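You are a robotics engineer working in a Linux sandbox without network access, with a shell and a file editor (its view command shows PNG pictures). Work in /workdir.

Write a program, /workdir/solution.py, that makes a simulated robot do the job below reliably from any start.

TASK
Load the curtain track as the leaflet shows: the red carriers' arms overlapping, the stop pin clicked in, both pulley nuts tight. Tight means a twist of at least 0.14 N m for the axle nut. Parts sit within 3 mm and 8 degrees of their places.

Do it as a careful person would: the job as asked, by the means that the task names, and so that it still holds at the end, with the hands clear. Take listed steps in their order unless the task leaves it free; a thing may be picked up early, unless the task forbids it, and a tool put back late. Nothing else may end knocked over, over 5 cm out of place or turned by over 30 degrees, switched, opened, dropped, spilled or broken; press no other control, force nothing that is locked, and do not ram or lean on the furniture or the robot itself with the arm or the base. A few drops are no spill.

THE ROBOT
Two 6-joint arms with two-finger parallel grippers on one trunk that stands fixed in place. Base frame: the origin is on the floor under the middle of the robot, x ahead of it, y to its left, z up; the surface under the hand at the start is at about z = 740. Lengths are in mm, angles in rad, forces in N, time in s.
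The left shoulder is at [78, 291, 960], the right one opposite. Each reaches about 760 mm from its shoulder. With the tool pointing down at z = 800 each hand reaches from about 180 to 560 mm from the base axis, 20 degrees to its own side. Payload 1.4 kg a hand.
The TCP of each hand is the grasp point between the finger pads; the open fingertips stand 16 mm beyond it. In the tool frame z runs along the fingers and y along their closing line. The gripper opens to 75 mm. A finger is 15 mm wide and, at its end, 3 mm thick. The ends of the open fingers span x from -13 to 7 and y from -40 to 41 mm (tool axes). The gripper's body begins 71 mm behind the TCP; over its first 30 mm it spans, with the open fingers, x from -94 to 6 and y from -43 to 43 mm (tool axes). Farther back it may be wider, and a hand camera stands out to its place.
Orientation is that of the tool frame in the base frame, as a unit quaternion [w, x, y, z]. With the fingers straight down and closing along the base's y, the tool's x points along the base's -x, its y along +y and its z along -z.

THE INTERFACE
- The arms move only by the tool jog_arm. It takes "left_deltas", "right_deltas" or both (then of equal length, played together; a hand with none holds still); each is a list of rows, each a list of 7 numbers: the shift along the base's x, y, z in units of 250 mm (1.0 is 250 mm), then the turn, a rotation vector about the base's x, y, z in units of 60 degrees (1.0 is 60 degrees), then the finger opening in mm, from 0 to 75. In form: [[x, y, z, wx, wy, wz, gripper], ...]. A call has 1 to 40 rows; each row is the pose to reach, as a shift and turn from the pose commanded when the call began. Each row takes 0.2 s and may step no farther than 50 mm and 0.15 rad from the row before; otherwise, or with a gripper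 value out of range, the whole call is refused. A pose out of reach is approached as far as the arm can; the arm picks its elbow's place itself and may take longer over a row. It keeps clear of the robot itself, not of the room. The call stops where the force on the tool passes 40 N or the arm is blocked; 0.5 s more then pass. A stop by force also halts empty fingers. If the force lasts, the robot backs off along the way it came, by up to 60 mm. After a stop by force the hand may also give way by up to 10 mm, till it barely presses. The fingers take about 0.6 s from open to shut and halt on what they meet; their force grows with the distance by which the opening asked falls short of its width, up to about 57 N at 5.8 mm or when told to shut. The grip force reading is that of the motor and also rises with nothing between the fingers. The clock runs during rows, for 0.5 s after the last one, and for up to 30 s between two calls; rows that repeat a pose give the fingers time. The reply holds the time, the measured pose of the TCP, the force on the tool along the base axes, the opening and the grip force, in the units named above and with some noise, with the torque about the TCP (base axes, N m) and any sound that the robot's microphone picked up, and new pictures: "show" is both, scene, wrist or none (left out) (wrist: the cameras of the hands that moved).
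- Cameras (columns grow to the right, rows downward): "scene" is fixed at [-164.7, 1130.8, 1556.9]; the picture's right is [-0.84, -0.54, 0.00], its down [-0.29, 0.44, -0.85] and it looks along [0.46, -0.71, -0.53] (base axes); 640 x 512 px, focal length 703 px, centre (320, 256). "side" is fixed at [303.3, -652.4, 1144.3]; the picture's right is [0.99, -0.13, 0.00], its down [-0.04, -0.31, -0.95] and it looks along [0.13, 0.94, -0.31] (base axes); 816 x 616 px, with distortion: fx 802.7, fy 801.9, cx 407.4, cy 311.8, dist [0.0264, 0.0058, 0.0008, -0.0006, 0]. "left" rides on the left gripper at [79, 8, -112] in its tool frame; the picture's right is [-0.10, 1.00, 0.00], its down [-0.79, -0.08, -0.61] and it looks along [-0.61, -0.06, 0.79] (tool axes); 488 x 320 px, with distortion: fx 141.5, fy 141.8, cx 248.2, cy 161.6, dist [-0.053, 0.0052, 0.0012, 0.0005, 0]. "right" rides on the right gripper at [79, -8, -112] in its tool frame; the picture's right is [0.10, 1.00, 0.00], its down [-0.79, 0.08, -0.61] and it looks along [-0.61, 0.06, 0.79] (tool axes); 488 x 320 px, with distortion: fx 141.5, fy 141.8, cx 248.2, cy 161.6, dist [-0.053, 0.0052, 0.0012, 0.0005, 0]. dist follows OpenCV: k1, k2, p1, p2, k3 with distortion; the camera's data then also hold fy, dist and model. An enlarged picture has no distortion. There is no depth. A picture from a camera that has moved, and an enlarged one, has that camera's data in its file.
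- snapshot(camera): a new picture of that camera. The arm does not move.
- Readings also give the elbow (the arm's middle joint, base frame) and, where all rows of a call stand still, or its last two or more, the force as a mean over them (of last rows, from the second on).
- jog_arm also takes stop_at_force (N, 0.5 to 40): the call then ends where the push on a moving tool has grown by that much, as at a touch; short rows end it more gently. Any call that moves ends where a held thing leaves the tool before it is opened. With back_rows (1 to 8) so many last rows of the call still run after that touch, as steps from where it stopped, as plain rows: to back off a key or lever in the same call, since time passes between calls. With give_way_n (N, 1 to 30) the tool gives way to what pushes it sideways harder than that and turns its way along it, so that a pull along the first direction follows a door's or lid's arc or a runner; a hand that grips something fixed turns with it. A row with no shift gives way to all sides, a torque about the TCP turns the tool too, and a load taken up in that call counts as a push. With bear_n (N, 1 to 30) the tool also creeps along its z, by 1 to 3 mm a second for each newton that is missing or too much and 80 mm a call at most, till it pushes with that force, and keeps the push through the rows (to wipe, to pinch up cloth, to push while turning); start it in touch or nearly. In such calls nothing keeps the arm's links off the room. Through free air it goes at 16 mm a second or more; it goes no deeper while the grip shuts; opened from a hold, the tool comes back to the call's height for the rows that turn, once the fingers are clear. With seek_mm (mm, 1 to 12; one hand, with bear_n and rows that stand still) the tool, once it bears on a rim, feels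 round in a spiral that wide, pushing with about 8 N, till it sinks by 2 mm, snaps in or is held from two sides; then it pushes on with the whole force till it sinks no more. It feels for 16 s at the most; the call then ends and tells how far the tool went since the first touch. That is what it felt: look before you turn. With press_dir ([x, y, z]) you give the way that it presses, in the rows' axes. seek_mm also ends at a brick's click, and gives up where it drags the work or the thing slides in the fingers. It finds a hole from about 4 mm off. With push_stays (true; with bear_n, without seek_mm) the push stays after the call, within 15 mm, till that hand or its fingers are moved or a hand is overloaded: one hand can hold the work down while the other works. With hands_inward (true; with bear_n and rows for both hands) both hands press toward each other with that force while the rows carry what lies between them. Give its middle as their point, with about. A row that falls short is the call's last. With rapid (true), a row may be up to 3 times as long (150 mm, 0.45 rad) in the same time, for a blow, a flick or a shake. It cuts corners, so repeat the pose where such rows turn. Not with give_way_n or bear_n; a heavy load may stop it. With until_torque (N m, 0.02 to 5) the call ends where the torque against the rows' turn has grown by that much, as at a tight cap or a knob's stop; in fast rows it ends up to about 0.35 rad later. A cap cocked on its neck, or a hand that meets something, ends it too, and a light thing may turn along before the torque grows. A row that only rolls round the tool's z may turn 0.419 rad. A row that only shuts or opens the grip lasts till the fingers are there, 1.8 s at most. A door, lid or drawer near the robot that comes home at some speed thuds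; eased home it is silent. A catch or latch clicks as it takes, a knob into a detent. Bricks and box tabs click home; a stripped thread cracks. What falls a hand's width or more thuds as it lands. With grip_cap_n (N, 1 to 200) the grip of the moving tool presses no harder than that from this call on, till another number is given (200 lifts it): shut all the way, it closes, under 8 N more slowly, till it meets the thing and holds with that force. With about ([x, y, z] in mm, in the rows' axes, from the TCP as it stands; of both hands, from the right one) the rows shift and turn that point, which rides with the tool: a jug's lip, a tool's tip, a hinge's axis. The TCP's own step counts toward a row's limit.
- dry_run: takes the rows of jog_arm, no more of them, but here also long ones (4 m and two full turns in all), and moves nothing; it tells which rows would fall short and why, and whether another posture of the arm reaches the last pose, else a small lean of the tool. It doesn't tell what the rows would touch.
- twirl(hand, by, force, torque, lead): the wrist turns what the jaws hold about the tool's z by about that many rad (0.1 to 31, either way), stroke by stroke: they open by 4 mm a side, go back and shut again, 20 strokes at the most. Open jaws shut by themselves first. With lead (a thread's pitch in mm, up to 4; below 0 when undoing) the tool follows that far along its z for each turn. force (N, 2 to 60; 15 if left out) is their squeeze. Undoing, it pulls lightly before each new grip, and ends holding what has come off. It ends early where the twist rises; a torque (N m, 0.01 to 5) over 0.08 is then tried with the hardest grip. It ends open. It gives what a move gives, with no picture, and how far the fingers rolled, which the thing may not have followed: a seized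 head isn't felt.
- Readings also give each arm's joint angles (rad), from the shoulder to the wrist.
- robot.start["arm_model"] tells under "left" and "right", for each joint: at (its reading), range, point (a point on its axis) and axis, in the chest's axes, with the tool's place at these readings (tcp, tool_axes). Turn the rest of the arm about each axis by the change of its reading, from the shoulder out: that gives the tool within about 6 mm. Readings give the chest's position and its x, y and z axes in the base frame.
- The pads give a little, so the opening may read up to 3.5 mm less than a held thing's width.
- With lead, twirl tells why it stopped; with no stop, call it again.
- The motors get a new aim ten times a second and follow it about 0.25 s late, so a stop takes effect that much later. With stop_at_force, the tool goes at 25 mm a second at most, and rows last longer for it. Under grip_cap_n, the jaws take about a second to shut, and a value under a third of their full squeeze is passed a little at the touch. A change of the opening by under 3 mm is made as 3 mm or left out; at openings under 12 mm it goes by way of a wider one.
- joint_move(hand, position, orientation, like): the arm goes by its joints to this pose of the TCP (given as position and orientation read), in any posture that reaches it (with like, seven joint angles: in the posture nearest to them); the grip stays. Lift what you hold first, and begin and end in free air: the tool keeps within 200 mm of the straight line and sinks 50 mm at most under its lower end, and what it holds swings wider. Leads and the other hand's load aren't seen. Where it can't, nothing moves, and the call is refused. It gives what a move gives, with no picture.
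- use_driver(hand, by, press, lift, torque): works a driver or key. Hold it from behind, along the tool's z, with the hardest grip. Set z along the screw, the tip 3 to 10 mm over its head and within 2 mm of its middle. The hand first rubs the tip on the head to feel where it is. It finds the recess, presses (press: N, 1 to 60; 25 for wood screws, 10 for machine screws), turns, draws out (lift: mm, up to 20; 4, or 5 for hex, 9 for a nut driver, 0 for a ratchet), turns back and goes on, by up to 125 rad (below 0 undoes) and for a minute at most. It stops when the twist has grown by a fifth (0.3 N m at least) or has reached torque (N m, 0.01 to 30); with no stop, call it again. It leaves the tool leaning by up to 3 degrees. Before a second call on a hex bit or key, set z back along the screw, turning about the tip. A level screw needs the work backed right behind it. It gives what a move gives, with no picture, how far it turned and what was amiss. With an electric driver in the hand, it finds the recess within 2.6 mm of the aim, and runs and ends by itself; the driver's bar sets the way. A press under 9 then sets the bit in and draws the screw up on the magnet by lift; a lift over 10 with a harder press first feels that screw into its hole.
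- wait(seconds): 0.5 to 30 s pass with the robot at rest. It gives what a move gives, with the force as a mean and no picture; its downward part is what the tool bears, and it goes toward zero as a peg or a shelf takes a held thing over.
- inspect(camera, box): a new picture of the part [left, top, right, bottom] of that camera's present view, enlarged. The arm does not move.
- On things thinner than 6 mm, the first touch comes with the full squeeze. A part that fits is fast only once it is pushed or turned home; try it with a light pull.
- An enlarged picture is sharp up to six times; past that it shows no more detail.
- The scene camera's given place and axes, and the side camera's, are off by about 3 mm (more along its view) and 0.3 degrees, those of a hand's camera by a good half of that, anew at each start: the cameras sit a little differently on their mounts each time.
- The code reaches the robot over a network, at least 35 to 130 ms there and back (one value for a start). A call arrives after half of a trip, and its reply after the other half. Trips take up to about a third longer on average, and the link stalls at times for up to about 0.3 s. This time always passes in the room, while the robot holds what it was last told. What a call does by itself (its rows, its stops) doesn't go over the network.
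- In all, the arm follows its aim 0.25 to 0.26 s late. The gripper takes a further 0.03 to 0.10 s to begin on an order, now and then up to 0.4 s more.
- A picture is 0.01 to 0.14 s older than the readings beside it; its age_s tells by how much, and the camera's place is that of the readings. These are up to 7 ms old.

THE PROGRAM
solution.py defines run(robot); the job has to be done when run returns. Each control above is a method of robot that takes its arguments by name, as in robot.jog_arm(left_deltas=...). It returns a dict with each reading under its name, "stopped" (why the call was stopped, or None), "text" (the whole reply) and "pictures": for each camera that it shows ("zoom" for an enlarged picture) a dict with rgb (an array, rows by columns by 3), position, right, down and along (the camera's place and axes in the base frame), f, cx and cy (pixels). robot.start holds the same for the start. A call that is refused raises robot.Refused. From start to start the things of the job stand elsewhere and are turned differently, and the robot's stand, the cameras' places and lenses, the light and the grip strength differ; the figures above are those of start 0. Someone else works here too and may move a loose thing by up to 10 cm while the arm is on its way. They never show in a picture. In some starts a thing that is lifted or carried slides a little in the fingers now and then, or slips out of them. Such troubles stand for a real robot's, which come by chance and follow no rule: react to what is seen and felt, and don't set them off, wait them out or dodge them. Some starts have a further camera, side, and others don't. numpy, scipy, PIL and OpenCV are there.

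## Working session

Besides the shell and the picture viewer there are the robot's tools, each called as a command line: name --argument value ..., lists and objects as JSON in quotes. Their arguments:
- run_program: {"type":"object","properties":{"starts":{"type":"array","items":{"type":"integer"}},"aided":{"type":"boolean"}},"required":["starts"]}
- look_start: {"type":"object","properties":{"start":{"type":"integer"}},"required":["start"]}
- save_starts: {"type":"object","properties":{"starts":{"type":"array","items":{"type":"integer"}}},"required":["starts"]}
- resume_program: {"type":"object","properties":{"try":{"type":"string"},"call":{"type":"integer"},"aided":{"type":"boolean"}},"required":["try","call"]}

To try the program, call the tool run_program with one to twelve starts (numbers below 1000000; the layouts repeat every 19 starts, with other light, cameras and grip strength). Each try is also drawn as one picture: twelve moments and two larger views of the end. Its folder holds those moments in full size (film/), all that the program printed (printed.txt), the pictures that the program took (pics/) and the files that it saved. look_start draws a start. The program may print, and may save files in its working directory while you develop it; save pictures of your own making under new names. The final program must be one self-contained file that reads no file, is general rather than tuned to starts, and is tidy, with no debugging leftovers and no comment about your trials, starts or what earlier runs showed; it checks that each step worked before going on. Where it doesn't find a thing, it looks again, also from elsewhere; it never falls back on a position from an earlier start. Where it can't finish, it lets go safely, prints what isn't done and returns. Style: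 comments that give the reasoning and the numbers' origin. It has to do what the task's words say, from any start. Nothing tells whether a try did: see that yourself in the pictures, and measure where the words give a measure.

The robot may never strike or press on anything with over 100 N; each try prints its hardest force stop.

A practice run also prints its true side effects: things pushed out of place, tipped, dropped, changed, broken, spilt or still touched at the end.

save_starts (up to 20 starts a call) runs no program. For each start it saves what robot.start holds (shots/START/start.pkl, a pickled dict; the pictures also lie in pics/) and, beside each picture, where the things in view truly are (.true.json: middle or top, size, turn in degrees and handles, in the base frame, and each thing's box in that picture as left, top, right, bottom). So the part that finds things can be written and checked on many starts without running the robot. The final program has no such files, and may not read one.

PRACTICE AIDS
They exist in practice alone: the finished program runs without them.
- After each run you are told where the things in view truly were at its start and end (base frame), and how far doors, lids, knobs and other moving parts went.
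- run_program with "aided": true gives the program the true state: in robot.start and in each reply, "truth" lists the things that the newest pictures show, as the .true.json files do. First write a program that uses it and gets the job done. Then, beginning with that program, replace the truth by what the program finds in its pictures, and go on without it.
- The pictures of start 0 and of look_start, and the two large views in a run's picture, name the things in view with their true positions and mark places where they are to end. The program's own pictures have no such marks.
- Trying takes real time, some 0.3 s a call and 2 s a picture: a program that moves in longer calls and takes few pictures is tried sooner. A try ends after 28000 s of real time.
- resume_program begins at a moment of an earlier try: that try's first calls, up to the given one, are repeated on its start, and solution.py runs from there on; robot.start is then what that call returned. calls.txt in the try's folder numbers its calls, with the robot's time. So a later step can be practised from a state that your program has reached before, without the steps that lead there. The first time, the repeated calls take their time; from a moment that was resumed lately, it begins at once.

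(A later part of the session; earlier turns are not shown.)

```bash
cd /workdir && wc -l src/*.py && cat src/10_geom.py src/20_shapes.py src/30_vision.py
```

```text
   242 src/10_geom.py
    95 src/20_shapes.py
   199 src/30_vision.py
   121 src/35_detect.py
   309 src/40_arm.py
   203 src/50_bench.py
   386 src/60_handling.py
   338 src/70_job.py
    12 src/90_run.py
  1905 total
import copy
from collections import namedtuple
from functools import cached_property, lru_cache
from itertools import product

import cv2
import numpy as np
from scipy.spatial.transform import Rotation


# ---------------------------------------------------------------------------------------------
# Poses: 4 x 4 matrices, lengths in mm
# ---------------------------------------------------------------------------------------------

DEG = np.pi / 180


def unit(v):
    return v / np.maximum(np.linalg.norm(v, axis=-1, keepdims=True), 1e-12)


def pose(shift=(0, 0, 0), turn=(0, 0, 0)):
    T = np.eye(4)
    T[:3, :3] = cv2.Rodrigues(np.array(turn, float))[0]
    T[:3, 3] = shift
    return T


def upright(x, y, z, yaw=0.0):
    return pose((x, y, z), (0, 0, yaw))


def inv(T):
    U = np.eye(4)
    U[:3, :3] = T[:3, :3].T
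    U[:3, 3] = -T[:3, :3].T @ T[:3, 3]
    return U


def apply(T, points):
    return np.asarray(points, float) @ T[:3, :3].T + T[:3, 3]


def turn_of(T):
    return Rotation.from_matrix(T[:3, :3]).as_rotvec()


def to_six(T):
    return np.r_[T[:3, 3], turn_of(T)]


def from_six(v):
    return pose(v[:3], v[3:])


def heading_of(v):
    return np.arctan2(v[1], v[0])


def yaw_of(T):
    return np.arctan2(T[1, 0] - T[0, 1], T[0, 0] + T[1, 1])


def tilt_of(T):
    return np.arccos(np.clip(T[2, 2], -1, 1))


def wrap(angle, period=2 * np.pi):
    return (angle + period / 2) % period - period / 2


def shifted(T, by):
    return pose(by) @ T


def above(T, height):
    return shifted(T, (0, 0, height))


def grid(*axes):
    return np.stack(np.meshgrid(*axes, indexing="ij"), -1).reshape(-1, len(axes))


def steps(reach, step):
    count = int(np.ceil(reach / step - 1e-9))
    return np.arange(-count, count + 1) * step


def between(A, B, share):
    """The pose that lies this share of the straight way from A to B."""
    T = A @ pose(turn=share * turn_of(inv(A) @ B))
    T[:3, 3] = A[:3, 3] + share * (B[:3, 3] - A[:3, 3])
    return T


# ---------------------------------------------------------------------------------------------
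# Shapes: unions of convex solids. They predict the edges in a picture and measure clearances.
# ---------------------------------------------------------------------------------------------

class Solid:
    """A convex body stretched over a stack of outlines with equally many corners."""

    def __init__(self, outlines, paint, curved=False, crisp=True):
        rings = np.array(outlines, float)
        ahead = np.roll(rings, -1, axis=1)
        count = rings.shape[1]
        self.rings, self.paint, self.crisp = rings, paint, crisp
        self.centre, self.low, self.high = rings.mean((0, 1)), rings.min((0, 1)), rings.max((0, 1))
        self.radius = np.linalg.norm(rings - self.centre, axis=2).max()
        sides = unit(np.cross(ahead[1:] - rings[:-1], rings[1:] - ahead[:-1]))
        sides *= np.sign(((rings[:-1] - self.centre) * sides).sum(2, keepdims=True))
        caps = unit(np.cross(rings[[0, -1]], ahead[[0, -1]]).sum(1))
        caps *= np.sign(((rings[[0, -1], 0] - self.centre) * caps).sum(1, keepdims=True))
        self.normals = np.r_[sides.reshape(-1, 3), caps]
        self.offsets = (rings.reshape(-1, 3) @ self.normals.T).max(0)
        # An edge is its two ends and the normals of the two faces that meet in it.
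        faces = np.r_[np.tile(caps[0], (1, count, 1)), sides, np.tile(caps[1], (1, count, 1))]
        around = np.stack([rings, ahead, faces[:-1], faces[1:]], 2).reshape(-1, 4, 3)
        along = np.stack([rings[:-1], rings[1:], sides, np.roll(sides, 1, axis=1)], 2).reshape(-1, 4, 3)
        self.edges = np.r_[around, along]
        self.smooth = np.r_[np.zeros(len(around), bool), np.full(len(along), curved)]

    def hit(self, eye, rays):
        """Which unit rays from the eye meet the solid, how far away, and the normal there."""
        to_centre = self.centre - eye
        near = np.flatnonzero(to_centre @ to_centre - np.maximum(rays @ to_centre, 0) ** 2 < self.radius ** 2)
        if not len(near):
            return near, np.zeros(0), np.zeros((0, 3))
        slope = rays[near] @ self.normals.T + 1e-12
        reach = (self.offsets - self.normals @ eye) / slope
        entries = np.where(slope < 0, reach, -np.inf)
        enter, leave = entries.max(1), np.where(slope > 0, reach, np.inf).min(1)
        met = (enter < leave) & (enter > 0)
        return near[met], enter[met], self.normals[entries[met].argmax(1)]


class Shape:
    def __init__(self, solids, holes=()):
        """holes: (outline, normal) of each bore's mouth; it shows as an edge but hides nothing."""
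        self.solids = solids
        self.low, self.high = np.min([s.low for s in solids], 0), np.max([s.high for s in solids], 0)
        self.corners = grid(*zip(self.low, self.high))
        edges = [s.edges for s in solids if s.crisp]
        smooth = [s.smooth for s in solids if s.crisp]
        self.first_hole = sum(map(len, edges))
        for rim, normal in holes:
            normals = np.tile(np.array(normal, float), (len(rim), 1))
            edges.append(np.stack([rim, np.roll(rim, -1, axis=0), normals, normals], 1))
            smooth.append(np.zeros(len(rim), bool))
        edges, smooth = np.concatenate(edges), np.concatenate(smooth)
        # Long edges are cut up, so that each piece is nearly straight even in a distorted picture.
        pieces = np.maximum(1, np.ceil(np.linalg.norm(edges[:, 1] - edges[:, 0], axis=1) / 12)).astype(int)
        self.edge_of = np.repeat(np.arange(len(edges)), pieces)
        self.span = 1.0 / pieces[self.edge_of]
        self.begin = np.concatenate([np.arange(n) / n for n in pieces])
        self.edges, self.smooth = edges, smooth

    def on_edges(self, edge, share):
        ends = self.edges[edge]
        return ends[:, 0] + share[:, None] * (ends[:, 1] - ends[:, 0])

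    @cached_property
    def skeleton(self):
        """Points all along the edges. Where two convex solids meet, an edge of one enters the other."""
        points = np.concatenate([np.linspace(a, b, int(np.linalg.norm(b - a) / 3) + 2)
                                 for solid in self.solids for a, b in solid.edges[:, :2]])
        return points[np.unique(np.round(points / 1.5), axis=0, return_index=True)[1]]

    def lowest(self, T):
        return apply(T, self.skeleton)[:, 2].min()

    def resting(self, turn):
        """The pose in which the shape, so turned, touches the plane z = 0."""
        return pose((0, 0, -self.lowest(pose(turn=turn))), turn)

    def distance(self, points, enough):
        """How near the points come, at the least (negative inside); `enough` if they stay farther."""
        points = points[((points > self.low - enough) & (points < self.high + enough)).all(1)]
        for solid in self.solids if len(points) else ():
            near = points[((points > solid.low - enough) & (points < solid.high + enough)).all(1)]
            if len(near):
                enough = min(enough, (near @ solid.normals.T - solid.offsets).max(1).min())
        return enough


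def rectangle(x0, x1, y0, y1, z):
    return [(x0, y0, z), (x1, y0, z), (x1, y1, z), (x0, y1, z)]


def box(xs, ys, zs, paint, crisp=True):
    return Solid([rectangle(*xs, *ys, z) for z in zs], paint, crisp=crisp)


def bevelled(half_x, half_y, cut_x, cut_y, z):
    a, b, c, d = half_x, half_y, half_x - cut_x, half_y - cut_y
    return [(x, y, z) for x, y in ((a, d), (c, b), (-c, b), (-a, d), (-a, -d), (-c, -b), (c, -b), (a, -d))]


def circle(radius, z, x=0.0, y=0.0, corners=40):
    angle = np.arange(corners) * 2 * np.pi / corners
    radius *= 1 + (np.pi / corners) ** 2 / 3  # so that the polygon has the circle's mean radius
    return np.c_[x + radius * np.cos(angle), y + radius * np.sin(angle), np.full(corners, float(z))]


def turned(profile, paint, x=0.0, y=0.0, crisp=True):
    """An upright body of revolution; the profile lists (radius, height)."""
    return Solid([circle(r, z, x, y) for r, z in profile], paint, curved=True, crisp=crisp)


def cast(bodies, eye, rays):
    """What each ray meets first among (shape, pose) bodies: distance, normal, paint, body's index."""
    depth, normal = np.full(len(rays), 1e9), np.zeros((len(rays), 3))
    paint, which = np.zeros(len(rays), int), np.full(len(rays), -1)
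    for index, (shape, T) in enumerate(bodies):
        own_eye, own_rays = apply(inv(T), eye), rays @ T[:3, :3]
        for solid in shape.solids:
            met, distance, facing = solid.hit(own_eye, own_rays)
            if len(met):
                first = distance < depth[met]
                met = met[first]
                depth[met], normal[met] = distance[first], facing[first] @ T[:3, :3].T
                paint[met], which[met] = solid.paint, index
    return depth, normal, paint, which


def tops(bodies, spots):
    """The highest point of the bodies over each spot that they cover."""
    sky = spots.mean(0) + (0, 0, 1e5)
    rays = unit(spots - sky)
    depth = cast(bodies, sky, rays)[0]
    return (sky + rays * depth[:, None])[depth < 1e6]


def clearance(shape, T, bodies, enough=12.0):
    """The narrowest gap between a posed shape and some (shape, pose) bodies, up to `enough`."""
    for other, U in bodies:
        relative = inv(T) @ U
        corners = apply(relative, other.corners)
        if (corners.min(0) < shape.high + enough).all() and (corners.max(0) > shape.low - enough).all():
            enough = shape.distance(apply(relative, other.skeleton), enough)
            enough = other.distance(apply(inv(relative), shape.skeleton), enough)
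    return enough


# ---------------------------------------------------------------------------------------------
# The kit and the hand. Sizes are measured from enlarged pictures. Each thing's origin is under its
# middle; the track's is on the table under its mouth, with y running to the closed end and x
# towards the pulley axles.
# ---------------------------------------------------------------------------------------------

TABLE_Z = 740.0
METAL, BLACK, WOOD, WHITE, RED, BLUE, BRASS, ORANGE, HAND = range(1, 10)

FLOOR_Z, LIP_Z = 40.0, 58.0     # the channel's floor and the top of its lips
CHANNEL_LENGTH, LEDGE_LENGTH = 360.0, 34.4
PIN_HOLE_Y = 20.8
AXLE_X, AXLE_YS = 52.0, (330.0, 40.0)
SHOULDER_Z, STUD_TOP_Z = 55.5, 67.1
FOOT_HEIGHT = 13.5              # the foot of a glider or carrier, which runs in the channel
EYE_Z, EYE_RADIUS = 44.0, 10.0  # the eye of a glider or carrier, by whose rim it is held
EYE_THICKNESS = 6.0
PULLEY_RADIUS, NUT_RADIUS, DISC_HEIGHT = 24.0, 13.0, 14.0
PIN_SHANK, PIN_LENGTH, PIN_HEAD_RADIUS = 25.0, 38.0, 10.0
PIN_IN_BLOCK_Z = 4.0            # height of the pin's tip while it stands in its wooden block
PIN_HOME_Z = LIP_Z - PIN_SHANK  # and when it is clicked in, its head on the lips


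def track_shape():
    half, end = 16.8, CHANNEL_LENGTH
    solids = [box((-half, half), (-LEDGE_LENGTH, end + 4), (37, FLOOR_Z), METAL),
              box((-half, half), (end, end + 4), (FLOOR_Z, LIP_Z), BLACK)]
    for side in (-1, 1):
        solids += [box((side * 14, side * half), (0, end), (FLOOR_Z, 55), METAL),
                   box((side * 4.2, side * half), (0, end), (55, LIP_Z), METAL)]
    for y in AXLE_YS:
        solids += [box((half, 74.8), (y - 19.9, y + 19.9), (37, FLOOR_Z), BLACK),
                   turned([(6, FLOOR_Z), (6, SHOULDER_Z - 1), (5, SHOULDER_Z)], METAL, AXLE_X, y),
                   turned([(3.9, SHOULDER_Z), (3.9, STUD_TOP_Z - 0.8), (3.1, STUD_TOP_Z)], METAL, AXLE_X, y)]
    for y in (99.6, 269.7):
        solids.append(box((-44.1, 44.1), (y - 18.4, y + 18.4), (0, 37), WOOD))
    return Shape(solids, [(circle(4, FLOOR_Z, 0, PIN_HOLE_Y), (0, 0, 1))])


def runner_shape(length, paint, with_arm):
    """A glider or a carrier: a foot with tapered ends, a stem and an eye. The arm points to -y."""
    def section(half, height, y):
        return [(-half, y, 0), (half, y, 0), (half, y, height), (-half, y, height)]

    def eye(radius, side):
        return circle(radius, side * EYE_THICKNESS / 2, 0, EYE_Z, corners=28)[:, [2, 0, 1]]

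    end = length / 2
    solids = [Solid([section(11, 12, -end), section(13, FOOT_HEIGHT, 3 - end),
                     section(13, FOOT_HEIGHT, end - 3), section(11, 12, end)], paint),
              Solid([bevelled(3, 7, 1.5, 2, z) for z in (FOOT_HEIGHT, 38)], paint),
              Solid([eye(EYE_RADIUS, side) for side in (-1, 1)], paint, curved=True)]
    if with_arm:
        solids += [box((7.1, 9.4), (-45.9, 5.9), (23.6, 35.4), paint),
                   box((2, 7.1), (-5, 5), (23.6, 35.4), paint, crisp=False)]
    return Shape(solids, [(eye(4.45, side), (side, 0, 0)) for side in (-1, 1)])


@lru_cache(maxsize=None)
def hand_shape(opening, bulky=False):
    """The gripper in tool axes as it looks, or, if bulky, with all of it that may bump into things."""
    # Sections of a finger: z, x from and to, and its two faces counted outward from the opening.
    sections = [(13.0, -4, 3.9, -0.3, 2.3), (11.8, -6.5, 6.4, -0.3, 2.5), (-12.3, -28, 6.3, 0.5, 6.8),
                (-28.1, -42.1, 6.3, 1.6, 13.1), (-56, -72, 6.3, 2, 25)]
    if bulky:  # the pads reach some 2 mm farther than the fingers seem to
        sections[:2] = [(15.0, -6, 6, 0, 3), (14.0, -7.5, 7, 0, 3.1)]
    solids = [box((-94, 6), (-50, 50), (-101, -56), HAND, crisp=False),
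              Solid([circle(34, z, x=-44, corners=10) for z in (-190, -101)], HAND, crisp=False)]
    for side in (-1, 1):
        rings = [rectangle(x0, x1, side * (opening / 2 + inner), side * (opening / 2 + outer), z)
                 for z, x0, x1, inner, outer in sections]
        solids += [Solid(rings[:3], HAND), Solid(rings[2:4], HAND), Solid(rings[3:], HAND, crisp=False)]
    if bulky:  # the camera, a cube behind its lens, and its stalk
        square = ((68, -120), (90, -104), (106, -125), (84, -141))
        solids += [Solid([[(x, y, z) for x, z in square] for y in (-22, 22)], HAND),
                   box((-12, 80), (-20, 20), (-145, -120), HAND)]
    return Shape(solids)


TRACK = track_shape()
GLIDER_LENGTH, CARRIER_LENGTH = 30.0, 44.0
GLIDER = runner_shape(GLIDER_LENGTH, WHITE, with_arm=False)
CARRIER = runner_shape(CARRIER_LENGTH, RED, with_arm=True)
PULLEY = Shape([turned([(PULLEY_RADIUS, 0), (PULLEY_RADIUS, 2), (15, 7)], BLUE),
                turned([(15, 7), (PULLEY_RADIUS, 12), (PULLEY_RADIUS, DISC_HEIGHT)], BLUE),
                turned([(18.5, 2), (18.5, 12)], BLUE, crisp=False)], [(circle(6.5, DISC_HEIGHT), (0, 0, 1))])
NUT = Shape([turned([(8, 0), (8, 4)], BRASS), turned([(NUT_RADIUS, 4), (NUT_RADIUS, DISC_HEIGHT)], BRASS)],
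            [(circle(4.3, DISC_HEIGHT), (0, 0, 1)), (circle(4.3, 0), (0, 0, -1))])
PIN = Shape([turned([(2, 0), (3.1, 2), (3.1, PIN_SHANK)], METAL),
             turned([(PIN_HEAD_RADIUS, PIN_SHANK), (PIN_HEAD_RADIUS, PIN_LENGTH - 0.8),
                     (PIN_HEAD_RADIUS - 0.8, PIN_LENGTH)], ORANGE)])
PIN_BLOCK = Shape([box((-20, 20), (-20, 20), (0, 18.5), WOOD)])
PIN_IN_BLOCK = Shape([turned([(20, 0), (20, PIN_BLOCK.high[2] - PIN_IN_BLOCK_Z)], WOOD, crisp=False), *PIN.solids])


# ---------------------------------------------------------------------------------------------
# Pictures, and fitting shapes to their edges
# ---------------------------------------------------------------------------------------------

class View:
    """A picture with its lens data and the pose T that the camera is believed to have had."""

    def __init__(self, picture):
        self.rgb = np.asarray(picture["rgb"], np.float32)
        self.size = np.array(self.rgb.shape[1::-1])
        self.focal = np.array([picture["f"], picture.get("fy", picture["f"])], float)
        # The camera's data count from the picture's corner, arrays from the first pixel's middle.
        self.centre = np.array([picture["cx"], picture["cy"]], float) - 0.5
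        self.dist = picture.get("dist")
        self.T = pose(picture["position"])
        axes = np.array([picture["right"], picture["down"], picture["along"]], float).T
        self.T[:3, :3] = Rotation.from_matrix(axes).as_matrix()

    @property
    def eye(self):
        return self.T[:3, 3]

    def project(self, points):
        local = (np.asarray(points, float) - self.eye) @ self.T[:3, :3]
        flat = np.clip(local[..., :2] / np.maximum(local[..., 2:], 1e-3), -4, 4)
        if self.dist is not None:
            k1, k2, p1, p2, k3 = self.dist
            x, y = flat[..., 0], flat[..., 1]
            r2 = x * x + y * y
            gain = 1 + r2 * (k1 + r2 * (k2 + r2 * k3))
            flat = np.stack([x * gain + 2 * p1 * x * y + p2 * (r2 + 2 * x * x),
                             y * gain + p1 * (r2 + 2 * y * y) + 2 * p2 * x * y], -1)
        return flat * self.focal + self.centre

    def holds(self, pixels, margin=2):
        return ((pixels >= margin) & (pixels <= self.size - 1 - margin)).all(-1)


def sample(image, pixels):
    """The image's values at a two-dimensional array of pixel places."""
    return cv2.remap(image, pixels.astype(np.float32), None, cv2.INTER_LINEAR, borderMode=cv2.BORDER_REPLICATE)


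class Outline:
    """Points on those edges of a posed shape that must show in a view, `spacing` pixels apart."""

    def __init__(self, view, shape, T, others=(), spacing=4.0):
        self.view = view
        ends = shape.edges
        to_eye = apply(inv(T), view.eye) - ends[:, 0]
        front = (ends[:, 2:] * to_eye[:, None]).sum(2) > 0
        shows = np.where(shape.smooth, front[:, 0] ^ front[:, 1], front.any(1))[shape.edge_of]
        edge, begin, span = shape.edge_of[shows], shape.begin[shows], shape.span[shows]
        a = view.project(apply(T, shape.on_edges(edge, begin)))
        b = view.project(apply(T, shape.on_edges(edge, begin + span)))
        length = np.linalg.norm(b - a, axis=1) * (view.holds(a) | view.holds(b))
        total = np.r_[0, np.cumsum(length)]
        marks = np.arange(spacing / 2, total[-1], spacing)
        piece = np.searchsorted(total, marks) - 1
        edge, share = edge[piece], begin[piece] + span[piece] * (marks - total[piece]) / length[piece]
        points, tangents = shape.on_edges(edge, share), unit(ends[edge, 1] - ends[edge, 0])

        # A ray is cast just to either side: an edge shows if nothing hides it and its sides differ.
        to_point = apply(T, points) - view.eye
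        distance = np.linalg.norm(to_point, axis=1)
        aside = 0.06 * unit(np.cross(to_point, tangents @ T[:3, :3].T))
        hits = cast([(shape, T), *others], view.eye, unit(np.r_[to_point - aside, to_point + aside]))
        depth, normal, paint, _ = (np.stack(np.split(h, 2)) for h in hits)
        step = abs(depth[0] - depth[1]) > 3
        differ = step | (paint[0] != paint[1]) | ((normal[0] * normal[1]).sum(1) < 0.6) | (edge >= shape.first_hole)
        keep = differ & (depth.min(0) > distance - 1.2) & view.holds(view.project(to_point + view.eye))
        self.edge, self.share = edge[keep], share[keep]
        self.points, self.tangents, self.paints = points[keep], tangents[keep], paint[:, keep]
        self.place(T)

    def __len__(self):
        return len(self.points)

    def place(self, T):
        self.pixels = self.view.project(apply(T, self.points))
        self.along = unit(self.view.project(apply(T, self.points + 0.05 * self.tangents)) - self.pixels)
        self.across = np.c_[-self.along[:, 1], self.along[:, 0]]

    def find_edges(self, reach):
        """Notes the strongest changes of colour within `reach` pixels across each point."""
        offsets = np.arange(-np.ceil(reach) - 1.5, np.ceil(reach) + 1.6, 0.5)
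        line = self.pixels[:, None] + offsets[:, None] * self.across[:, None]
        profile = np.mean([sample(self.view.rgb, line + s * self.along[:, None]) for s in (-1.5, -0.5, 0.5, 1.5)], 0)
        change = np.linalg.norm(profile[:, 3:] - profile[:, :-3], axis=2) / 1.5
        before, here, after = change[:, :-2], change[:, 1:-1], change[:, 2:]
        strength = np.where((here > before) & (here >= after), here, 0)
        place = offsets[1:-4] + 0.75 + 0.25 * (after - before) / np.maximum(2 * here - before - after, 1e-6)
        best = np.argsort(-strength, axis=1)[:, :4]
        strength = np.take_along_axis(strength, best, 1)
        self.found = np.where(strength > 0, np.take_along_axis(place, best, 1), 0)
        # Grain makes up to about 4 grey levels a pixel; a faint edge beside a strong one is its halo.
        self.trust = np.clip((strength - 4) / 10, 0, 1) * np.sqrt(strength / (strength[:, :1] + 1e-6))

    def misses(self, T, scale):
        """For a pose: how far each point is from its likeliest edge, and that match's weight."""
        moved = ((self.view.project(apply(T, self.points)) - self.pixels) * self.across).sum(1)
        miss = self.found - moved[:, None]
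        weight = self.trust * np.exp(-0.5 * (miss / scale) ** 2)
        rows, best = np.arange(len(miss)), weight.argmax(1)
        return miss[rows, best], weight[rows, best]

    def slopes(self, T):
        """Pixels across the edge for each small shift and turn of the shape in its own axes."""
        by_shift = np.stack([((self.view.project(apply(T, self.points + d)) - self.pixels) * self.across).sum(1)
                             for d in 0.01 * np.eye(3)], 1) / 0.01
        return np.c_[by_shift, np.cross(self.points, by_shift)]


def along_table(T, doubt):
    """Doubts along and about the table's axes as a covariance in the axes of a pose."""
    own = np.kron(np.eye(2), T[:3, :3].T) * doubt
    return own @ own.T


class Fit:
    """The pose near a guess at which a shape's edges lie on the edges of the pictures.

    `doubt` is the guess's standard deviation (three shifts, three turns, in the shape's axes) or
    its covariance; `scales` are the tolerances of the rounds in pixels, from coarse to fine.
    """

    def __init__(self, views, shape, guess, doubt, others=(), scales=(4, 2, 1, 0.7), start=None, spacing=4.0):
        doubt = np.asarray(doubt, float)
        prior = np.linalg.inv(doubt) if doubt.ndim == 2 else np.diag(doubt ** -2.0)
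        self.T = guess if start is None else start
        self.information, self.support, self.count = np.zeros((6, 6)), 0.0, 0
        for round_, scale in enumerate(scales):
            if round_ in (0, len(scales) - 2):
                self.outlines = [o for o in (Outline(v, shape, self.T, others, spacing) for v in views) if len(o)]
            if not self.outlines:
                return
            for outline in self.outlines:
                outline.place(self.T)
                outline.find_edges(2.5 * scale + 1)
            slopes = np.concatenate([o.slopes(self.T) for o in self.outlines])
            for _ in range(6):
                miss, weight = np.concatenate([o.misses(self.T, scale) for o in self.outlines], 1)
                # Neighbouring points share their errors, so each counts for a fraction only.
                weighted = slopes.T * weight / (2 * scale) ** 2
                self.information = weighted @ slopes
                pull = weighted @ miss - prior @ to_six(inv(guess) @ self.T)
                self.T = self.T @ from_six(np.linalg.solve(self.information + prior, pull))
            self.support, self.count = weight.mean(), len(weight)


def search(view, shape, poses, reach, blur, others=(), keep=3):
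    """Slides each pose's outline across the picture by up to `reach` pixels; gives the best poses."""
    soft = cv2.GaussianBlur(view.rgb, (0, 0), blur)
    gain = np.hypot(blur, 0.8) / 8
    by_x, by_y = cv2.Sobel(soft, -1, 1, 0) * gain, cv2.Sobel(soft, -1, 0, 1) * gain
    # One map of edge strength for each of 12 directions; capped, so that faint edges count too.
    whole = np.sqrt((by_x ** 2 + by_y ** 2).sum(2))
    maps = []
    for angle in np.arange(12) * np.pi / 12:
        across = np.linalg.norm(by_x * np.cos(angle) + by_y * np.sin(angle), axis=2)
        maps.append((across / (whole + 1e-3)) ** 4 * whole / (whole + 8))
    maps = np.pad(np.array(maps, np.float32), ((0, 0), (1, 1), (1, 1)), constant_values=0.2)
    slides = grid(steps(reach, blur), steps(reach, blur))
    results = []
    for T in poses:
        outline = Outline(view, shape, T, others, spacing=3 * blur)
        if len(outline) < 8:
            continue
        which = np.round(np.arctan2(outline.across[:, 1], outline.across[:, 0]) * 12 / np.pi).astype(int) % 12
        at = np.clip(np.round(outline.pixels + slides[:, None]).astype(int) + 1, 0, view.size + 1)
        score = maps[which, at[..., 1], at[..., 0]].mean(1)
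        depth = np.median(apply(inv(view.T) @ T, outline.points)[:, 2])
        for _ in range(2):
            best = score.argmax()
            results.append((score[best], shifted(T, view.T[:3, :2] @ (slides[best] / view.focal) * depth)))
            score[np.linalg.norm(slides - slides[best], axis=1) < 4 * blur] = 0
    return [T for _, T in sorted(results, key=lambda r: -r[0])[:keep]]


def enlarged(robot, camera, view, points, margin):
    """A new picture of the part of a camera's view that holds the points, at most six times enlarged."""
    pixels = np.clip(view.project(points), 0, view.size)
    low, high = pixels.min(0) - margin, pixels.max(0) + margin
    half = np.clip(((high - low) / view.size).max(), 1 / 6, 0.9) * view.size / 2
    middle = np.clip((low + high) / 2, half, view.size - half)
    return View(robot.inspect(camera=camera, box=np.r_[middle - half, middle + half].tolist())["pictures"]["zoom"])


def locate(views, shape, guesses, doubt, reach, others=(), tries=2):
    """Searches the first view within `reach` mm of the guesses and fits the best finds to all views."""
    view = views[0]
    distance = np.linalg.norm(apply(guesses[0], shape.skeleton) - view.eye, axis=1).min()
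    reach *= view.focal[0] / distance
    blur = np.clip(reach / 25, 1.5, 4)
    starts = search(view, shape, guesses, reach, blur, others, keep=tries) or guesses[:1]
    fits = [Fit(views, shape, guesses[0], doubt, others, (1.6 * blur, 2, 1.3, 0.9), start) for start in starts]
    return max(fits, key=lambda fit: fit.support)
```

```bash
cd /workdir && cat src/35_detect.py src/40_arm.py
```

```text
# ---------------------------------------------------------------------------------------------
# Spotting the loose parts by their colour
# ---------------------------------------------------------------------------------------------

# Ranges of log(red / green) and log(blue / green), counted from the table's own, which takes out the
# camera's colour cast.
BARE = 0
COLOURS = {BARE: ((-0.04, 0.035), (-0.07, 0.045)), WHITE: ((0.06, 0.18), (-0.04, 0.13)),
           RED: ((0.45, 2), (-0.2, 0.3)), BLUE: ((-1, 0), (0.3, 2)),
           BRASS: ((0.06, 0.55), (-2, -0.25)), ORANGE: ((0.4, 1.3), (-1.5, -0.12))}
SURE = 0.62  # support of a fit that needs no second thought; chance fits reach about 0.45


class Chart:
    """A view of the table, sorted by colour, in which things that are known already are blanked out."""

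    def __init__(self, view, spots, known, hands):
        self.view, self.known = view, list(known)
        self.free = np.ones(view.rgb.shape[:2], np.uint8)
        for body in known + hands:
            self.blank(body)
        levels = np.log(cv2.GaussianBlur(view.rgb, (0, 0), 0.7) + 6)
        self.chroma = levels[..., [0, 2]] - levels[..., 1:2]
        table = spots[self.at(self.free, spots) > 0]
        self.chroma -= np.median(self.at(self.chroma, table), axis=0)
        # Brass glares. It is then overexposed, or of no telling colour but paler than the table.
        light = view.rgb[..., :2].min(2)
        self.glare = (light > 235) | (light > 1.1 * np.median(self.at(light, table))) & self.coloured(WHITE)

    def blank(self, body):
        shape, T = body
        for solid in shape.solids:
            corners = apply(T, solid.rings.reshape(-1, 3))
            if apply(inv(self.view.T), corners)[:, 2].min() > 0:
                hull = cv2.convexHull(np.round(self.view.project(corners)).astype(np.int32))
                cv2.fillConvexPoly(self.free, hull, 0)
                cv2.polylines(self.free, [hull], True, 0, 2)

    def at(self, image, points):
        """The image's values where the points show; zero outside it."""
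        pixels = np.clip(np.round(self.view.project(points)).astype(int), -1, self.view.size)
        return np.pad(image, [(0, 1), (0, 1)] + [(0, 0)] * (image.ndim - 2))[pixels[..., 1], pixels[..., 0]]

    def coloured(self, paint):
        low, high = np.array(COLOURS[paint]).T
        return ((self.chroma > low) & (self.chroma < high)).all(2)

    def shows(self, paint):
        return np.where(self.glare, paint in (BRASS, WHITE), self.coloured(paint)).astype(np.float32)

    def evidence(self, paint, points):
        """Its own colour speaks for a thing, bare table against it; anything else may be hiding it."""
        return self.at(self.shows(paint) * self.free - 2 * self.shows(BARE), points)


def candidates(shape, charts, spots, yaws, fall=(0, 0, 0)):
    """Yields (support, pose) where the colours suggest this shape, upright or tipped over by the turn `fall`."""
    paint, tilt = shape.solids[-1].paint, np.linalg.norm(fall)
    probes = np.concatenate([s.centre + 0.7 * (s.rings[:, ::s.rings.shape[1] // 4].reshape(-1, 3) - s.centre)
                             for s in shape.solids if s.paint == paint and s.crisp])
    rest = shape.resting(fall)
    rest = shifted(rest, apply(rest, (0, 0, shape.high[2] / 2)) * (-1, -1, 0))
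    top = apply(rest, (0, 0, shape.high[2] - 4))
    crown = circle(max(7, np.linalg.norm(top[:2])), top[2], corners=8)
    spots = spots[sum(c.evidence(paint, spots[:, None] + crown).max(1) for c in charts) > 0]
    # The leaflet and the floor may be as pale as a glider, but they have no bare table round them.
    ring = spots[:, None] + circle(30, 0, corners=12)
    foreign = (sum(c.at(c.free, ring) for c in charts) > 0) & (sum(c.at(c.shows(BARE), ring) for c in charts) == 0)
    spots = spots[foreign.mean(1) < 0.45]
    doubt = [5, 5, 1, 0.1, 0.1, 0.3] if tilt else [5, 5, 1, 0.004, 0.004, 0.3]
    nudges = np.array([0, 20, -20, 180] if tilt else range(0, 360, 30))[:(len(yaws) + 1) // 2] * DEG
    for _ in range(40):
        if not len(spots):
            return
        points = spots[:, None, None] + np.array([apply(upright(0, 0, 0, yaw) @ rest, probes) for yaw in yaws])
        votes = np.array([chart.evidence(paint, points).mean(2) for chart in charts])
        where, turn = np.unravel_index(votes.sum(0).argmax(), votes.shape[1:])
        if votes[:, where, turn].sum() < 0.5:
            return
        place, known = spots[where], charts[0].known
        witnesses = [charts[i] for i in np.argsort(-votes[:, where, turn])[:3] if votes[i, where, turn] > 0]
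        guesses = [upright(*place, yaws[turn] + nudge) @ rest for nudge in nudges]
        fits = [Fit([chart.view for chart in witnesses], shape, guess, along_table(guess, doubt), known,
                    (4, 2.5, 1.6, 1.2, 0.9), spacing=3) for guess in guesses]
        fit = max(fits, key=lambda f: f.support * (f.support > 0.3 and clearance(shape, f.T, known, 0) > -3))
        # The views disagree by a millimetre or two, so each gets that much leeway to bear the fit out.
        checks = [Fit([chart.view], shape, fit.T, [1.5] * 3 + [0.01] * 3, known, (1.6, 0.9), spacing=3)
                  for chart in witnesses]
        support = sum(check.support * check.count for check in checks) / (3 + sum(check.count for check in checks))
        note("spot", paint, fit.T[:3, 3], yaw_of(fit.T) / DEG, tilt / DEG, tilt_of(fit.T) / DEG, votes[:, where, turn].sum(), support)  # DEV
        spots = spots[np.linalg.norm(spots - place, axis=1) > (8 if 0.3 < support <= SURE else 20)]
        if support > 0.5:
            yield support, fit.T if tilt else upright(*fit.T[:2, 3], place[2], yaw_of(fit.T))


def spot(shape, count, charts, searches):
    """The poses of up to `count` things of this shape; each search is (spots, yaws, fall).

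    A thing taken for lying on its wrong side fits with up to 0.55, so weak finds have to wait till last.
    """
    found, weak = [], []

    def accept(T):
        if len(found) < count and clearance(shape, T, [(shape, U) for U in found]) > -3:
            found.append(T)
            for chart in charts:
                chart.blank((shape, T))
                chart.known.append((shape, T))

    for support, T in (find for where in searches if count for find in candidates(shape, charts, *where)):
        if support > SURE:
            accept(T)
        else:
            weak.append((support, T))
        if len(found) == count:
            break
    for _, T in sorted(weak, key=lambda find: -find[0]):
        accept(T)
    return found


# ---------------------------------------------------------------------------------------------
# An arm: its kinematics, where its hand truly is, and how to move it in spite of friction
# ---------------------------------------------------------------------------------------------

class Failure(Exception):
    """A step did not work."""


def tool(heading, lean):
    """The hand with its fingers closing level and their tips leaning out towards the heading."""
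    return pose(turn=(0, 0, heading)) @ pose(turn=(0, np.pi - lean, 0))


class Chain:
    """The six joints as the arm's model tells them."""

    def __init__(self, model, chest):
        limits = np.array(model["range"], float)
        self.real = limits[:, 1] > limits[:, 0]  # one of the seven readings belongs to no joint
        self.low, self.high = limits[self.real].T
        self.low[2] = 0.24  # here the elbow is straight
        self.rest = np.array(model["at"], float)[self.real]
        self.points = np.array(model["point"], float)[self.real] + chest
        self.axes = unit(np.array(model["axis"], float)[self.real])
        self.tool = pose(np.add(model["tcp"], chest), turn_of(np.array(model["tool_axes"], float).T))

    def frames(self, q):
        """The tool's pose, and a point and the direction of each joint's axis."""
        T, points, axes = np.eye(4), [], []
        for point, axis, angle in zip(self.points, self.axes, q - self.rest):
            points.append(apply(T, point))
            axes.append(T[:3, :3] @ axis)
            step = pose(turn=axis * angle)
            step[:3, 3] = point - step[:3, :3] @ point
            T = T @ step
        return T @ self.tool, np.array(points), np.array(axes)

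    def pose(self, q):
        return self.frames(q)[0]

    def jacobian(self, q, point=(0, 0, 0)):
        T, points, axes = self.frames(q)
        return np.r_[np.cross(axes, apply(T, point) - points).T, axes.T]

    def solve(self, target, q, bias=lambda elbow: np.zeros(3)):
        """The joint angles near q for the target, and by how far they miss it; bias shifts the tool."""
        lever = np.array([1, 1, 1, 200, 200, 200])  # mm that a radian counts for
        for _ in range(40):
            T, J = self.pose(q), self.jacobian(q)
            miss = lever * np.r_[target[:3, 3] - T[:3, 3] - bias(q[2]), turn_of(target @ inv(T))]
            if np.linalg.norm(miss) < 0.01:
                break
            J[:3, 2] += (bias(q[2] + 0.01) - bias(q[2])) / 0.01
            J *= lever[:, None]
            step = np.linalg.solve(J.T @ J + 20 * np.eye(6), J.T @ miss)
            ahead = np.clip(q + step * min(1, 0.4 / abs(step).max()), self.low, self.high)
            if abs(ahead - q).max() < 1e-6:
                break
            q = ahead
        return q, np.linalg.norm(miss)

    def weight_torques(self, q):
        """Roughly what each joint bears (N m): 1 kg at the elbow, 1.3 at the wrist, 0.8 in the hand."""
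        T, points, axes = self.frames(q)
        masses = ((2, 1.0, points[2]), (4, 1.3, points[4]), (5, 0.8, points[5] + 55 * T[:3, 2]))
        return sum(kg * 9.81e-3 * (np.cross(at - points, (0, 0, -1)) * axes).sum(1) * (np.arange(6) <= last)
                   for last, kg, at in masses)


class Calibration:
    """A Kalman filter for what parts the true hand from the readings; the hand camera feeds it."""

    # Six numbers a row, with their spread (mm, rad) before anything has been seen.
    SPREAD = np.array([[8, 8, 3, 0.004, 0.004, 0.02],              # the arm's base against the table
                       [0.03, 0.03, 0.03, 0.04, 0.04, 0.06],       # each joint's zero
                       [1e-4, 0.002, 0.003, 0.008, 0.008, 0.008],  # its sag for a N m
                       [0.003, 1e-4, 1e-4, 0.002, 0.002, 0.002],   # its play
                       [1, 1, 1, 0.003, 0.003, 0.003],             # the hand on the wrist
                       *np.full((3, 6), 3),                        # shifts in x, y, z at six bends of the elbow
                       [2.5, 2.5, 2.5, 0.006, 0.006, 0.006]])      # the rest, which any move may change
    BENDS = np.linspace(0.3, 2.3, 6)
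    PIVOT = pose((550, 200, TABLE_Z))

    def __init__(self, chain):
        self.chain = chain
        self.state = np.zeros(self.SPREAD.shape)
        self.covariance = np.diag(self.SPREAD.ravel() ** 2)

    @property
    def first_play(self):
        return max(-self.state[3, 0], 0)

    def joint_errors(self, q, drag, state):
        zero, sag, play = state[1:4]
        torques = self.chain.weight_torques(q)
        # Weight presses a link to one end of its play; the first link bears none and trails its motor.
        return zero + sag * torques + play * np.r_[drag, np.tanh(20 * torques[1:])]

    def ends(self, state):
        return self.PIVOT @ from_six(state[0]) @ inv(self.PIVOT), from_six(state[4] + state[8])

    def bias(self, state):
        return lambda elbow: state[5:8] @ np.exp(-4 * (elbow - self.BENDS) ** 2)

    def hand(self, q, drag, state=None):
        state = self.state if state is None else state
        base, wrist = self.ends(state)
        true = q + self.joint_errors(q, drag, state)
        return base @ shifted(self.chain.pose(true), self.bias(state)(true[2])) @ wrist

    def joints(self, hand, seed):
        base, wrist = self.ends(self.state)
        true, miss = self.chain.solve(inv(base) @ hand @ inv(wrist), seed, self.bias(self.state))
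        q = true
        for _ in range(2):
            q = true - self.joint_errors(q, 0, self.state)
        return q, miss

    def slopes(self, q, drag, T):
        """How a thing at T seems shifted and turned, in its own axes, for an error in each number."""
        seen_from = inv(T) @ self.hand(q, drag)
        nudges = 0.01 * self.SPREAD.ravel()
        return np.array([to_six(seen_from @ inv(self.hand(q, drag, self.state + nudge.reshape(-1, 6))) @ T)
                         for nudge in np.diag(nudges)]).T / nudges

    def learn(self, q, drag, T, doubt, fit):
        """Takes in that a thing believed at T (with this covariance) was seen as in the fit."""
        in_hand = inv(self.hand(q, drag)) @ fit.T
        before, change = self.state, np.zeros(self.state.size)
        for _ in range(3):  # the first errors are too large for one linear step
            G = self.slopes(q, drag, T)
            miss = to_six(inv(T) @ self.hand(q, drag) @ in_hand) + G @ change
            change = self.covariance @ G.T @ np.linalg.solve(G @ self.covariance @ G.T + doubt, miss)
            self.state = before + change.reshape(-1, 6)
        information = np.linalg.solve(np.eye(6) + fit.information @ doubt, fit.information)
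        self.covariance = np.linalg.inv(np.linalg.inv(self.covariance) + G.T @ information @ G)
        return self.hand(q, drag) @ in_hand

    def distrust(self):
        """What was learned may be off by a centimetre, as after the links have bent under a load."""
        self.covariance[6:12, 6:12] += np.diag(0.2 * self.SPREAD[1]) ** 2

    def forget(self, share):
        """After a move, the part of the error that no model tells is that much less known."""
        keep = np.ones(self.state.shape)
        keep[-1] = np.sqrt(1 - share)
        self.state = self.state * keep
        self.covariance = self.covariance * np.outer(keep, keep)
        self.covariance[-6:, -6:] += max(share, 0.3) * np.diag(self.SPREAD[-1] ** 2)


class Arm:
    # Measured by small moves and by pressing on the table: how far friction leaves each joint behind
    # its command (rad; turning backward, then forward), the scatter of that, and its stiffness (N m / rad).
    FRICTION = np.array([[3.6, 18, 11, 8, 6, 8.5], [3.6, 14, 9, 6.5, 6.5, 7.5]]) * 1e-3
    SCATTER = np.array([2.5, 2, 5, 5, 2.3, 2.3]) * 1e-3
    STIFFNESS = np.array([80, 80, 80, 13, 13, 13])
    SPARE = np.array([0.1, 0.1, 0.25, 0.1, 0.1, 0.1])  # kept from the joints' ends, for corrections and pushes
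    PLAY = 0.003

    def __init__(self, robot, side):
        self.robot, self.side = robot, side
        self.chain = Chain(robot.start["arm_model"][side], np.array(robot.start["chest position"], float))
        self.calibration = Calibration(self.chain)
        self.q = np.array(robot.start[side + "_joint angles"], float)[self.chain.real]
        self.drag, self.calibrated, self.in_step = 0.0, False, False
        self.read(robot.start)
        self.lens = View(robot.start["pictures"][side])
        self.mount = inv(self.reading) @ self.lens.T
        self.command, self.asked_opening = self.reading, 75.0

    def read(self, reply):
        w, *xyz = reply[self.side + "_orientation"]
        self.reading = pose(reply[self.side + "_position"], Rotation.from_quat([*xyz, w]).as_rotvec())
        self.force = np.array(reply[self.side + "_contact_force"], float)
        self.torque = np.array(reply[self.side + "_wrist_torque"], float)
        self.opening, self.heard = reply[self.side + "_opening"], reply.get("heard") or ""
        # The pose is read far more finely than the joint angles, so they are worked out from it.
        q = self.chain.solve(self.reading, np.array(reply[self.side + "_joint angles"], float)[self.chain.real])[0]
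        self.drag = np.clip(self.drag + (q[0] - self.q[0]) / self.PLAY, -1, 1)
        self.calibration.forget(min(1, 2 * abs(q - self.q).max()))
        self.q = q

    @property
    def hand(self):
        return self.calibration.hand(self.q, self.drag)

    def joints_for(self, hand, spare=1.0):
        """The joint angles for a pose of the true hand; None if it is out of easy reach."""
        q, miss = self.calibration.joints(hand, self.q)
        room = np.minimum(q - self.chain.low, self.chain.high - q)
        return q if miss < 0.1 and (room > spare * self.SPARE).all() else None

    def nearest(self, hand):
        """A pose in free air, if need be turned about the fingertips till the arm reaches it."""
        easy = pose(hand[:3, 3]) @ tool(heading_of(hand[:3, 3] - self.chain.points[0]), 45 * DEG)
        choices = (between(hand, easy, share) for share in np.linspace(0, 1, 11))
        return next((T for T in choices if self.joints_for(T, spare=0.3) is not None), hand)

    def way(self, A, B):
        """Waypoints from A to B: straight, or as the joints go where a straight way leaves the reach."""
        if all(self.joints_for(between(A, B, share), spare=0.1) is not None for share in np.linspace(0.1, 0.9, 9)):
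            return [B]
        ends = [self.calibration.joints(T, self.q)[0] for T in (A, B)]
        return [self.calibration.hand(q, 0) for q in np.linspace(*ends, 7)[1:]]

    def synchronise(self):
        """Rows count from the commanded pose, which no reading tells; a joint move sets it outright."""
        x, y, z, w = Rotation.from_matrix(self.reading[:3, :3]).as_quat().tolist()
        self.command = self.reading
        try:
            self.read(self.robot.joint_move(hand=self.side, position=self.reading[:3, 3].tolist(),
                                            orientation=[w, x, y, z], like=np.insert(self.q, 2, 0).tolist()))
            self.in_step = True
        except self.robot.Refused:  # as with a joint at its end; the reading has to do for one more move
            self.in_step = False

    def send(self, rows, openings=None, **options):
        """Commands these joint angles and openings, one row every 0.2 s."""
        plan = [(self.command, self.asked_opening)]
        for q, opening in zip(rows, np.broadcast_to(self.asked_opening if openings is None else openings, len(rows))):
            A, B = plan[-1][0], self.chain.pose(q)
            step = to_six(inv(A) @ B)
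            pieces = 1 + int(max(np.linalg.norm(step[:3]) / 49, np.linalg.norm(step[3:]) / 0.145))
            plan += [(between(A, B, (i + 1) / pieces), opening) for i in range(pieces)]
        for first in range(1, len(plan), 40):
            batch = plan[first:first + 40]
            deltas = [np.r_[(T[:3, 3] - self.command[:3, 3]) / 250, turn_of(T @ inv(self.command)) / (60 * DEG),
                            opening].tolist() for T, opening in batch]
            reply = self.robot.jog_arm(**{self.side + "_deltas": deltas}, **options)
            self.read(reply)
            self.command, self.asked_opening = batch[-1]
            if reply["stopped"] or "out of reach" in reply["text"] or not self.in_step:
                self.synchronise()
            if reply["stopped"]:
                raise Failure(f"the {self.side} arm was stopped: {reply['stopped']}")

    def rows_for(self, hands):
        """Joint angles for these poses in turn; the first motor has to run ahead by its play."""
        rows, q, drag, play = [], self.q, self.drag, self.calibration.first_play
        link = q[0] - play * drag
        for hand in hands:
            q, miss = self.calibration.joints(hand, q)
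            if miss > 8:
                raise Failure(f"the {self.side} arm cannot follow its path")
            if abs(q[0] - link) > 6e-4:
                drag, link = np.sign(q[0] - link), q[0]
            rows.append(np.r_[link + play * drag, q[1:]])
        return np.array(rows)

    def lead(self, way):
        """How far the commands have to run ahead of joints that turn these ways (-1 to 1)."""
        return way * np.where(way < 0, *self.FRICTION)

    def bearing(self, q, down):
        """What has to be added to the commands for the hand to bear down with this force (N)."""
        return -down * 1e-3 * self.chain.jacobian(q)[2] / self.STIFFNESS

    def move(self, *waypoints, speed=170.0, opening=None, down=0.0):
        """Goes straight from pose to pose, slowing at each, and ends about 2 mm from the last."""
        hands = []
        for A, B in zip([self.hand, *waypoints], waypoints):
            # A turn counts with a lever of 260 mm, which keeps a row at full speed under its 0.15 rad.
            length = max(np.linalg.norm(B[:3, 3] - A[:3, 3]), 260 * np.linalg.norm(turn_of(inv(A) @ B)))
            strides = np.r_[0.4, np.ones(int(length / (0.2 * speed) + 0.2)), 0.4]
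            hands += [between(A, B, share) for share in np.cumsum(strides) / strides.sum() if length > 0.01]
        rows = self.rows_for(hands or waypoints)
        leads = self.lead(np.tanh(np.diff(rows, axis=0, prepend=[self.q]) / 0.002))
        self.send([q + lead + self.bearing(q, down) for q, lead in zip(rows, leads)], opening)
        note("  move", len(rows), self.hand[:3, 3] - waypoints[-1][:3, 3], self.force)  # DEV

    def aim(self, hand, tolerance, point=(0, 0, 9), tries=8):
        """Nudges the hand towards a pose close by, until a point of it is within tolerance (x, y, z).

        A joint that is started sticks again at a chance place, so only those few are started whose
        help is worth their scatter.
        """
        scale = 1 / np.r_[tolerance, np.full(3, 2 * DEG)]
        boost = np.zeros(6)
        for _ in range(tries):
            miss = scale * np.r_[apply(hand, point) - apply(self.hand, point), turn_of(hand @ inv(self.hand))]
            if abs(miss[:3]).max() < 1:
                break
            J = scale[:, None] * self.chain.jacobian(self.q, point)
            choices = [used * np.linalg.lstsq(J * used, miss, rcond=1e-6)[0] for used in grid(*[(0, 1)] * 6)[1:]]
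            step = min(choices, key=lambda s: ((J @ s - miss) ** 2).sum() + ((J * self.SCATTER * (s != 0)) ** 2).sum())
            before, way = self.q, np.sign(step)
            self.send([before + step + self.lead(way) + way * boost])
            boost = np.where((self.q - before) * way < 0.4 * abs(step), boost + 0.002, 0)
        note("  aim", _, apply(self.hand, point) - apply(hand, point), self.force)  # DEV

    def fingers(self, opening, force=None):
        """Opens or shuts the fingers while the arm stays where it is, pushing on nothing."""
        cap = {"grip_cap_n": force} if force else {}
        # A row that moves only the fingers lasts till they are there; a grip gets time to build up.
        self.send([self.q] * (4 if force else 2), [self.asked_opening] + [opening] * (3 if force else 1), **cap)
        note("  fingers", opening, self.opening)  # DEV

    def picture(self, points=None, margin=8.0):
        """A view from the hand camera: the whole, or enlarged to show the points with a margin (px)."""
        self.lens.T = self.hand @ self.mount
        if points is None:
            view = View(self.robot.snapshot(camera=self.side)["pictures"][self.side])
        else:
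            view = enlarged(self.robot, self.side, self.lens, points, margin)
        view.T = self.lens.T
        return view
```

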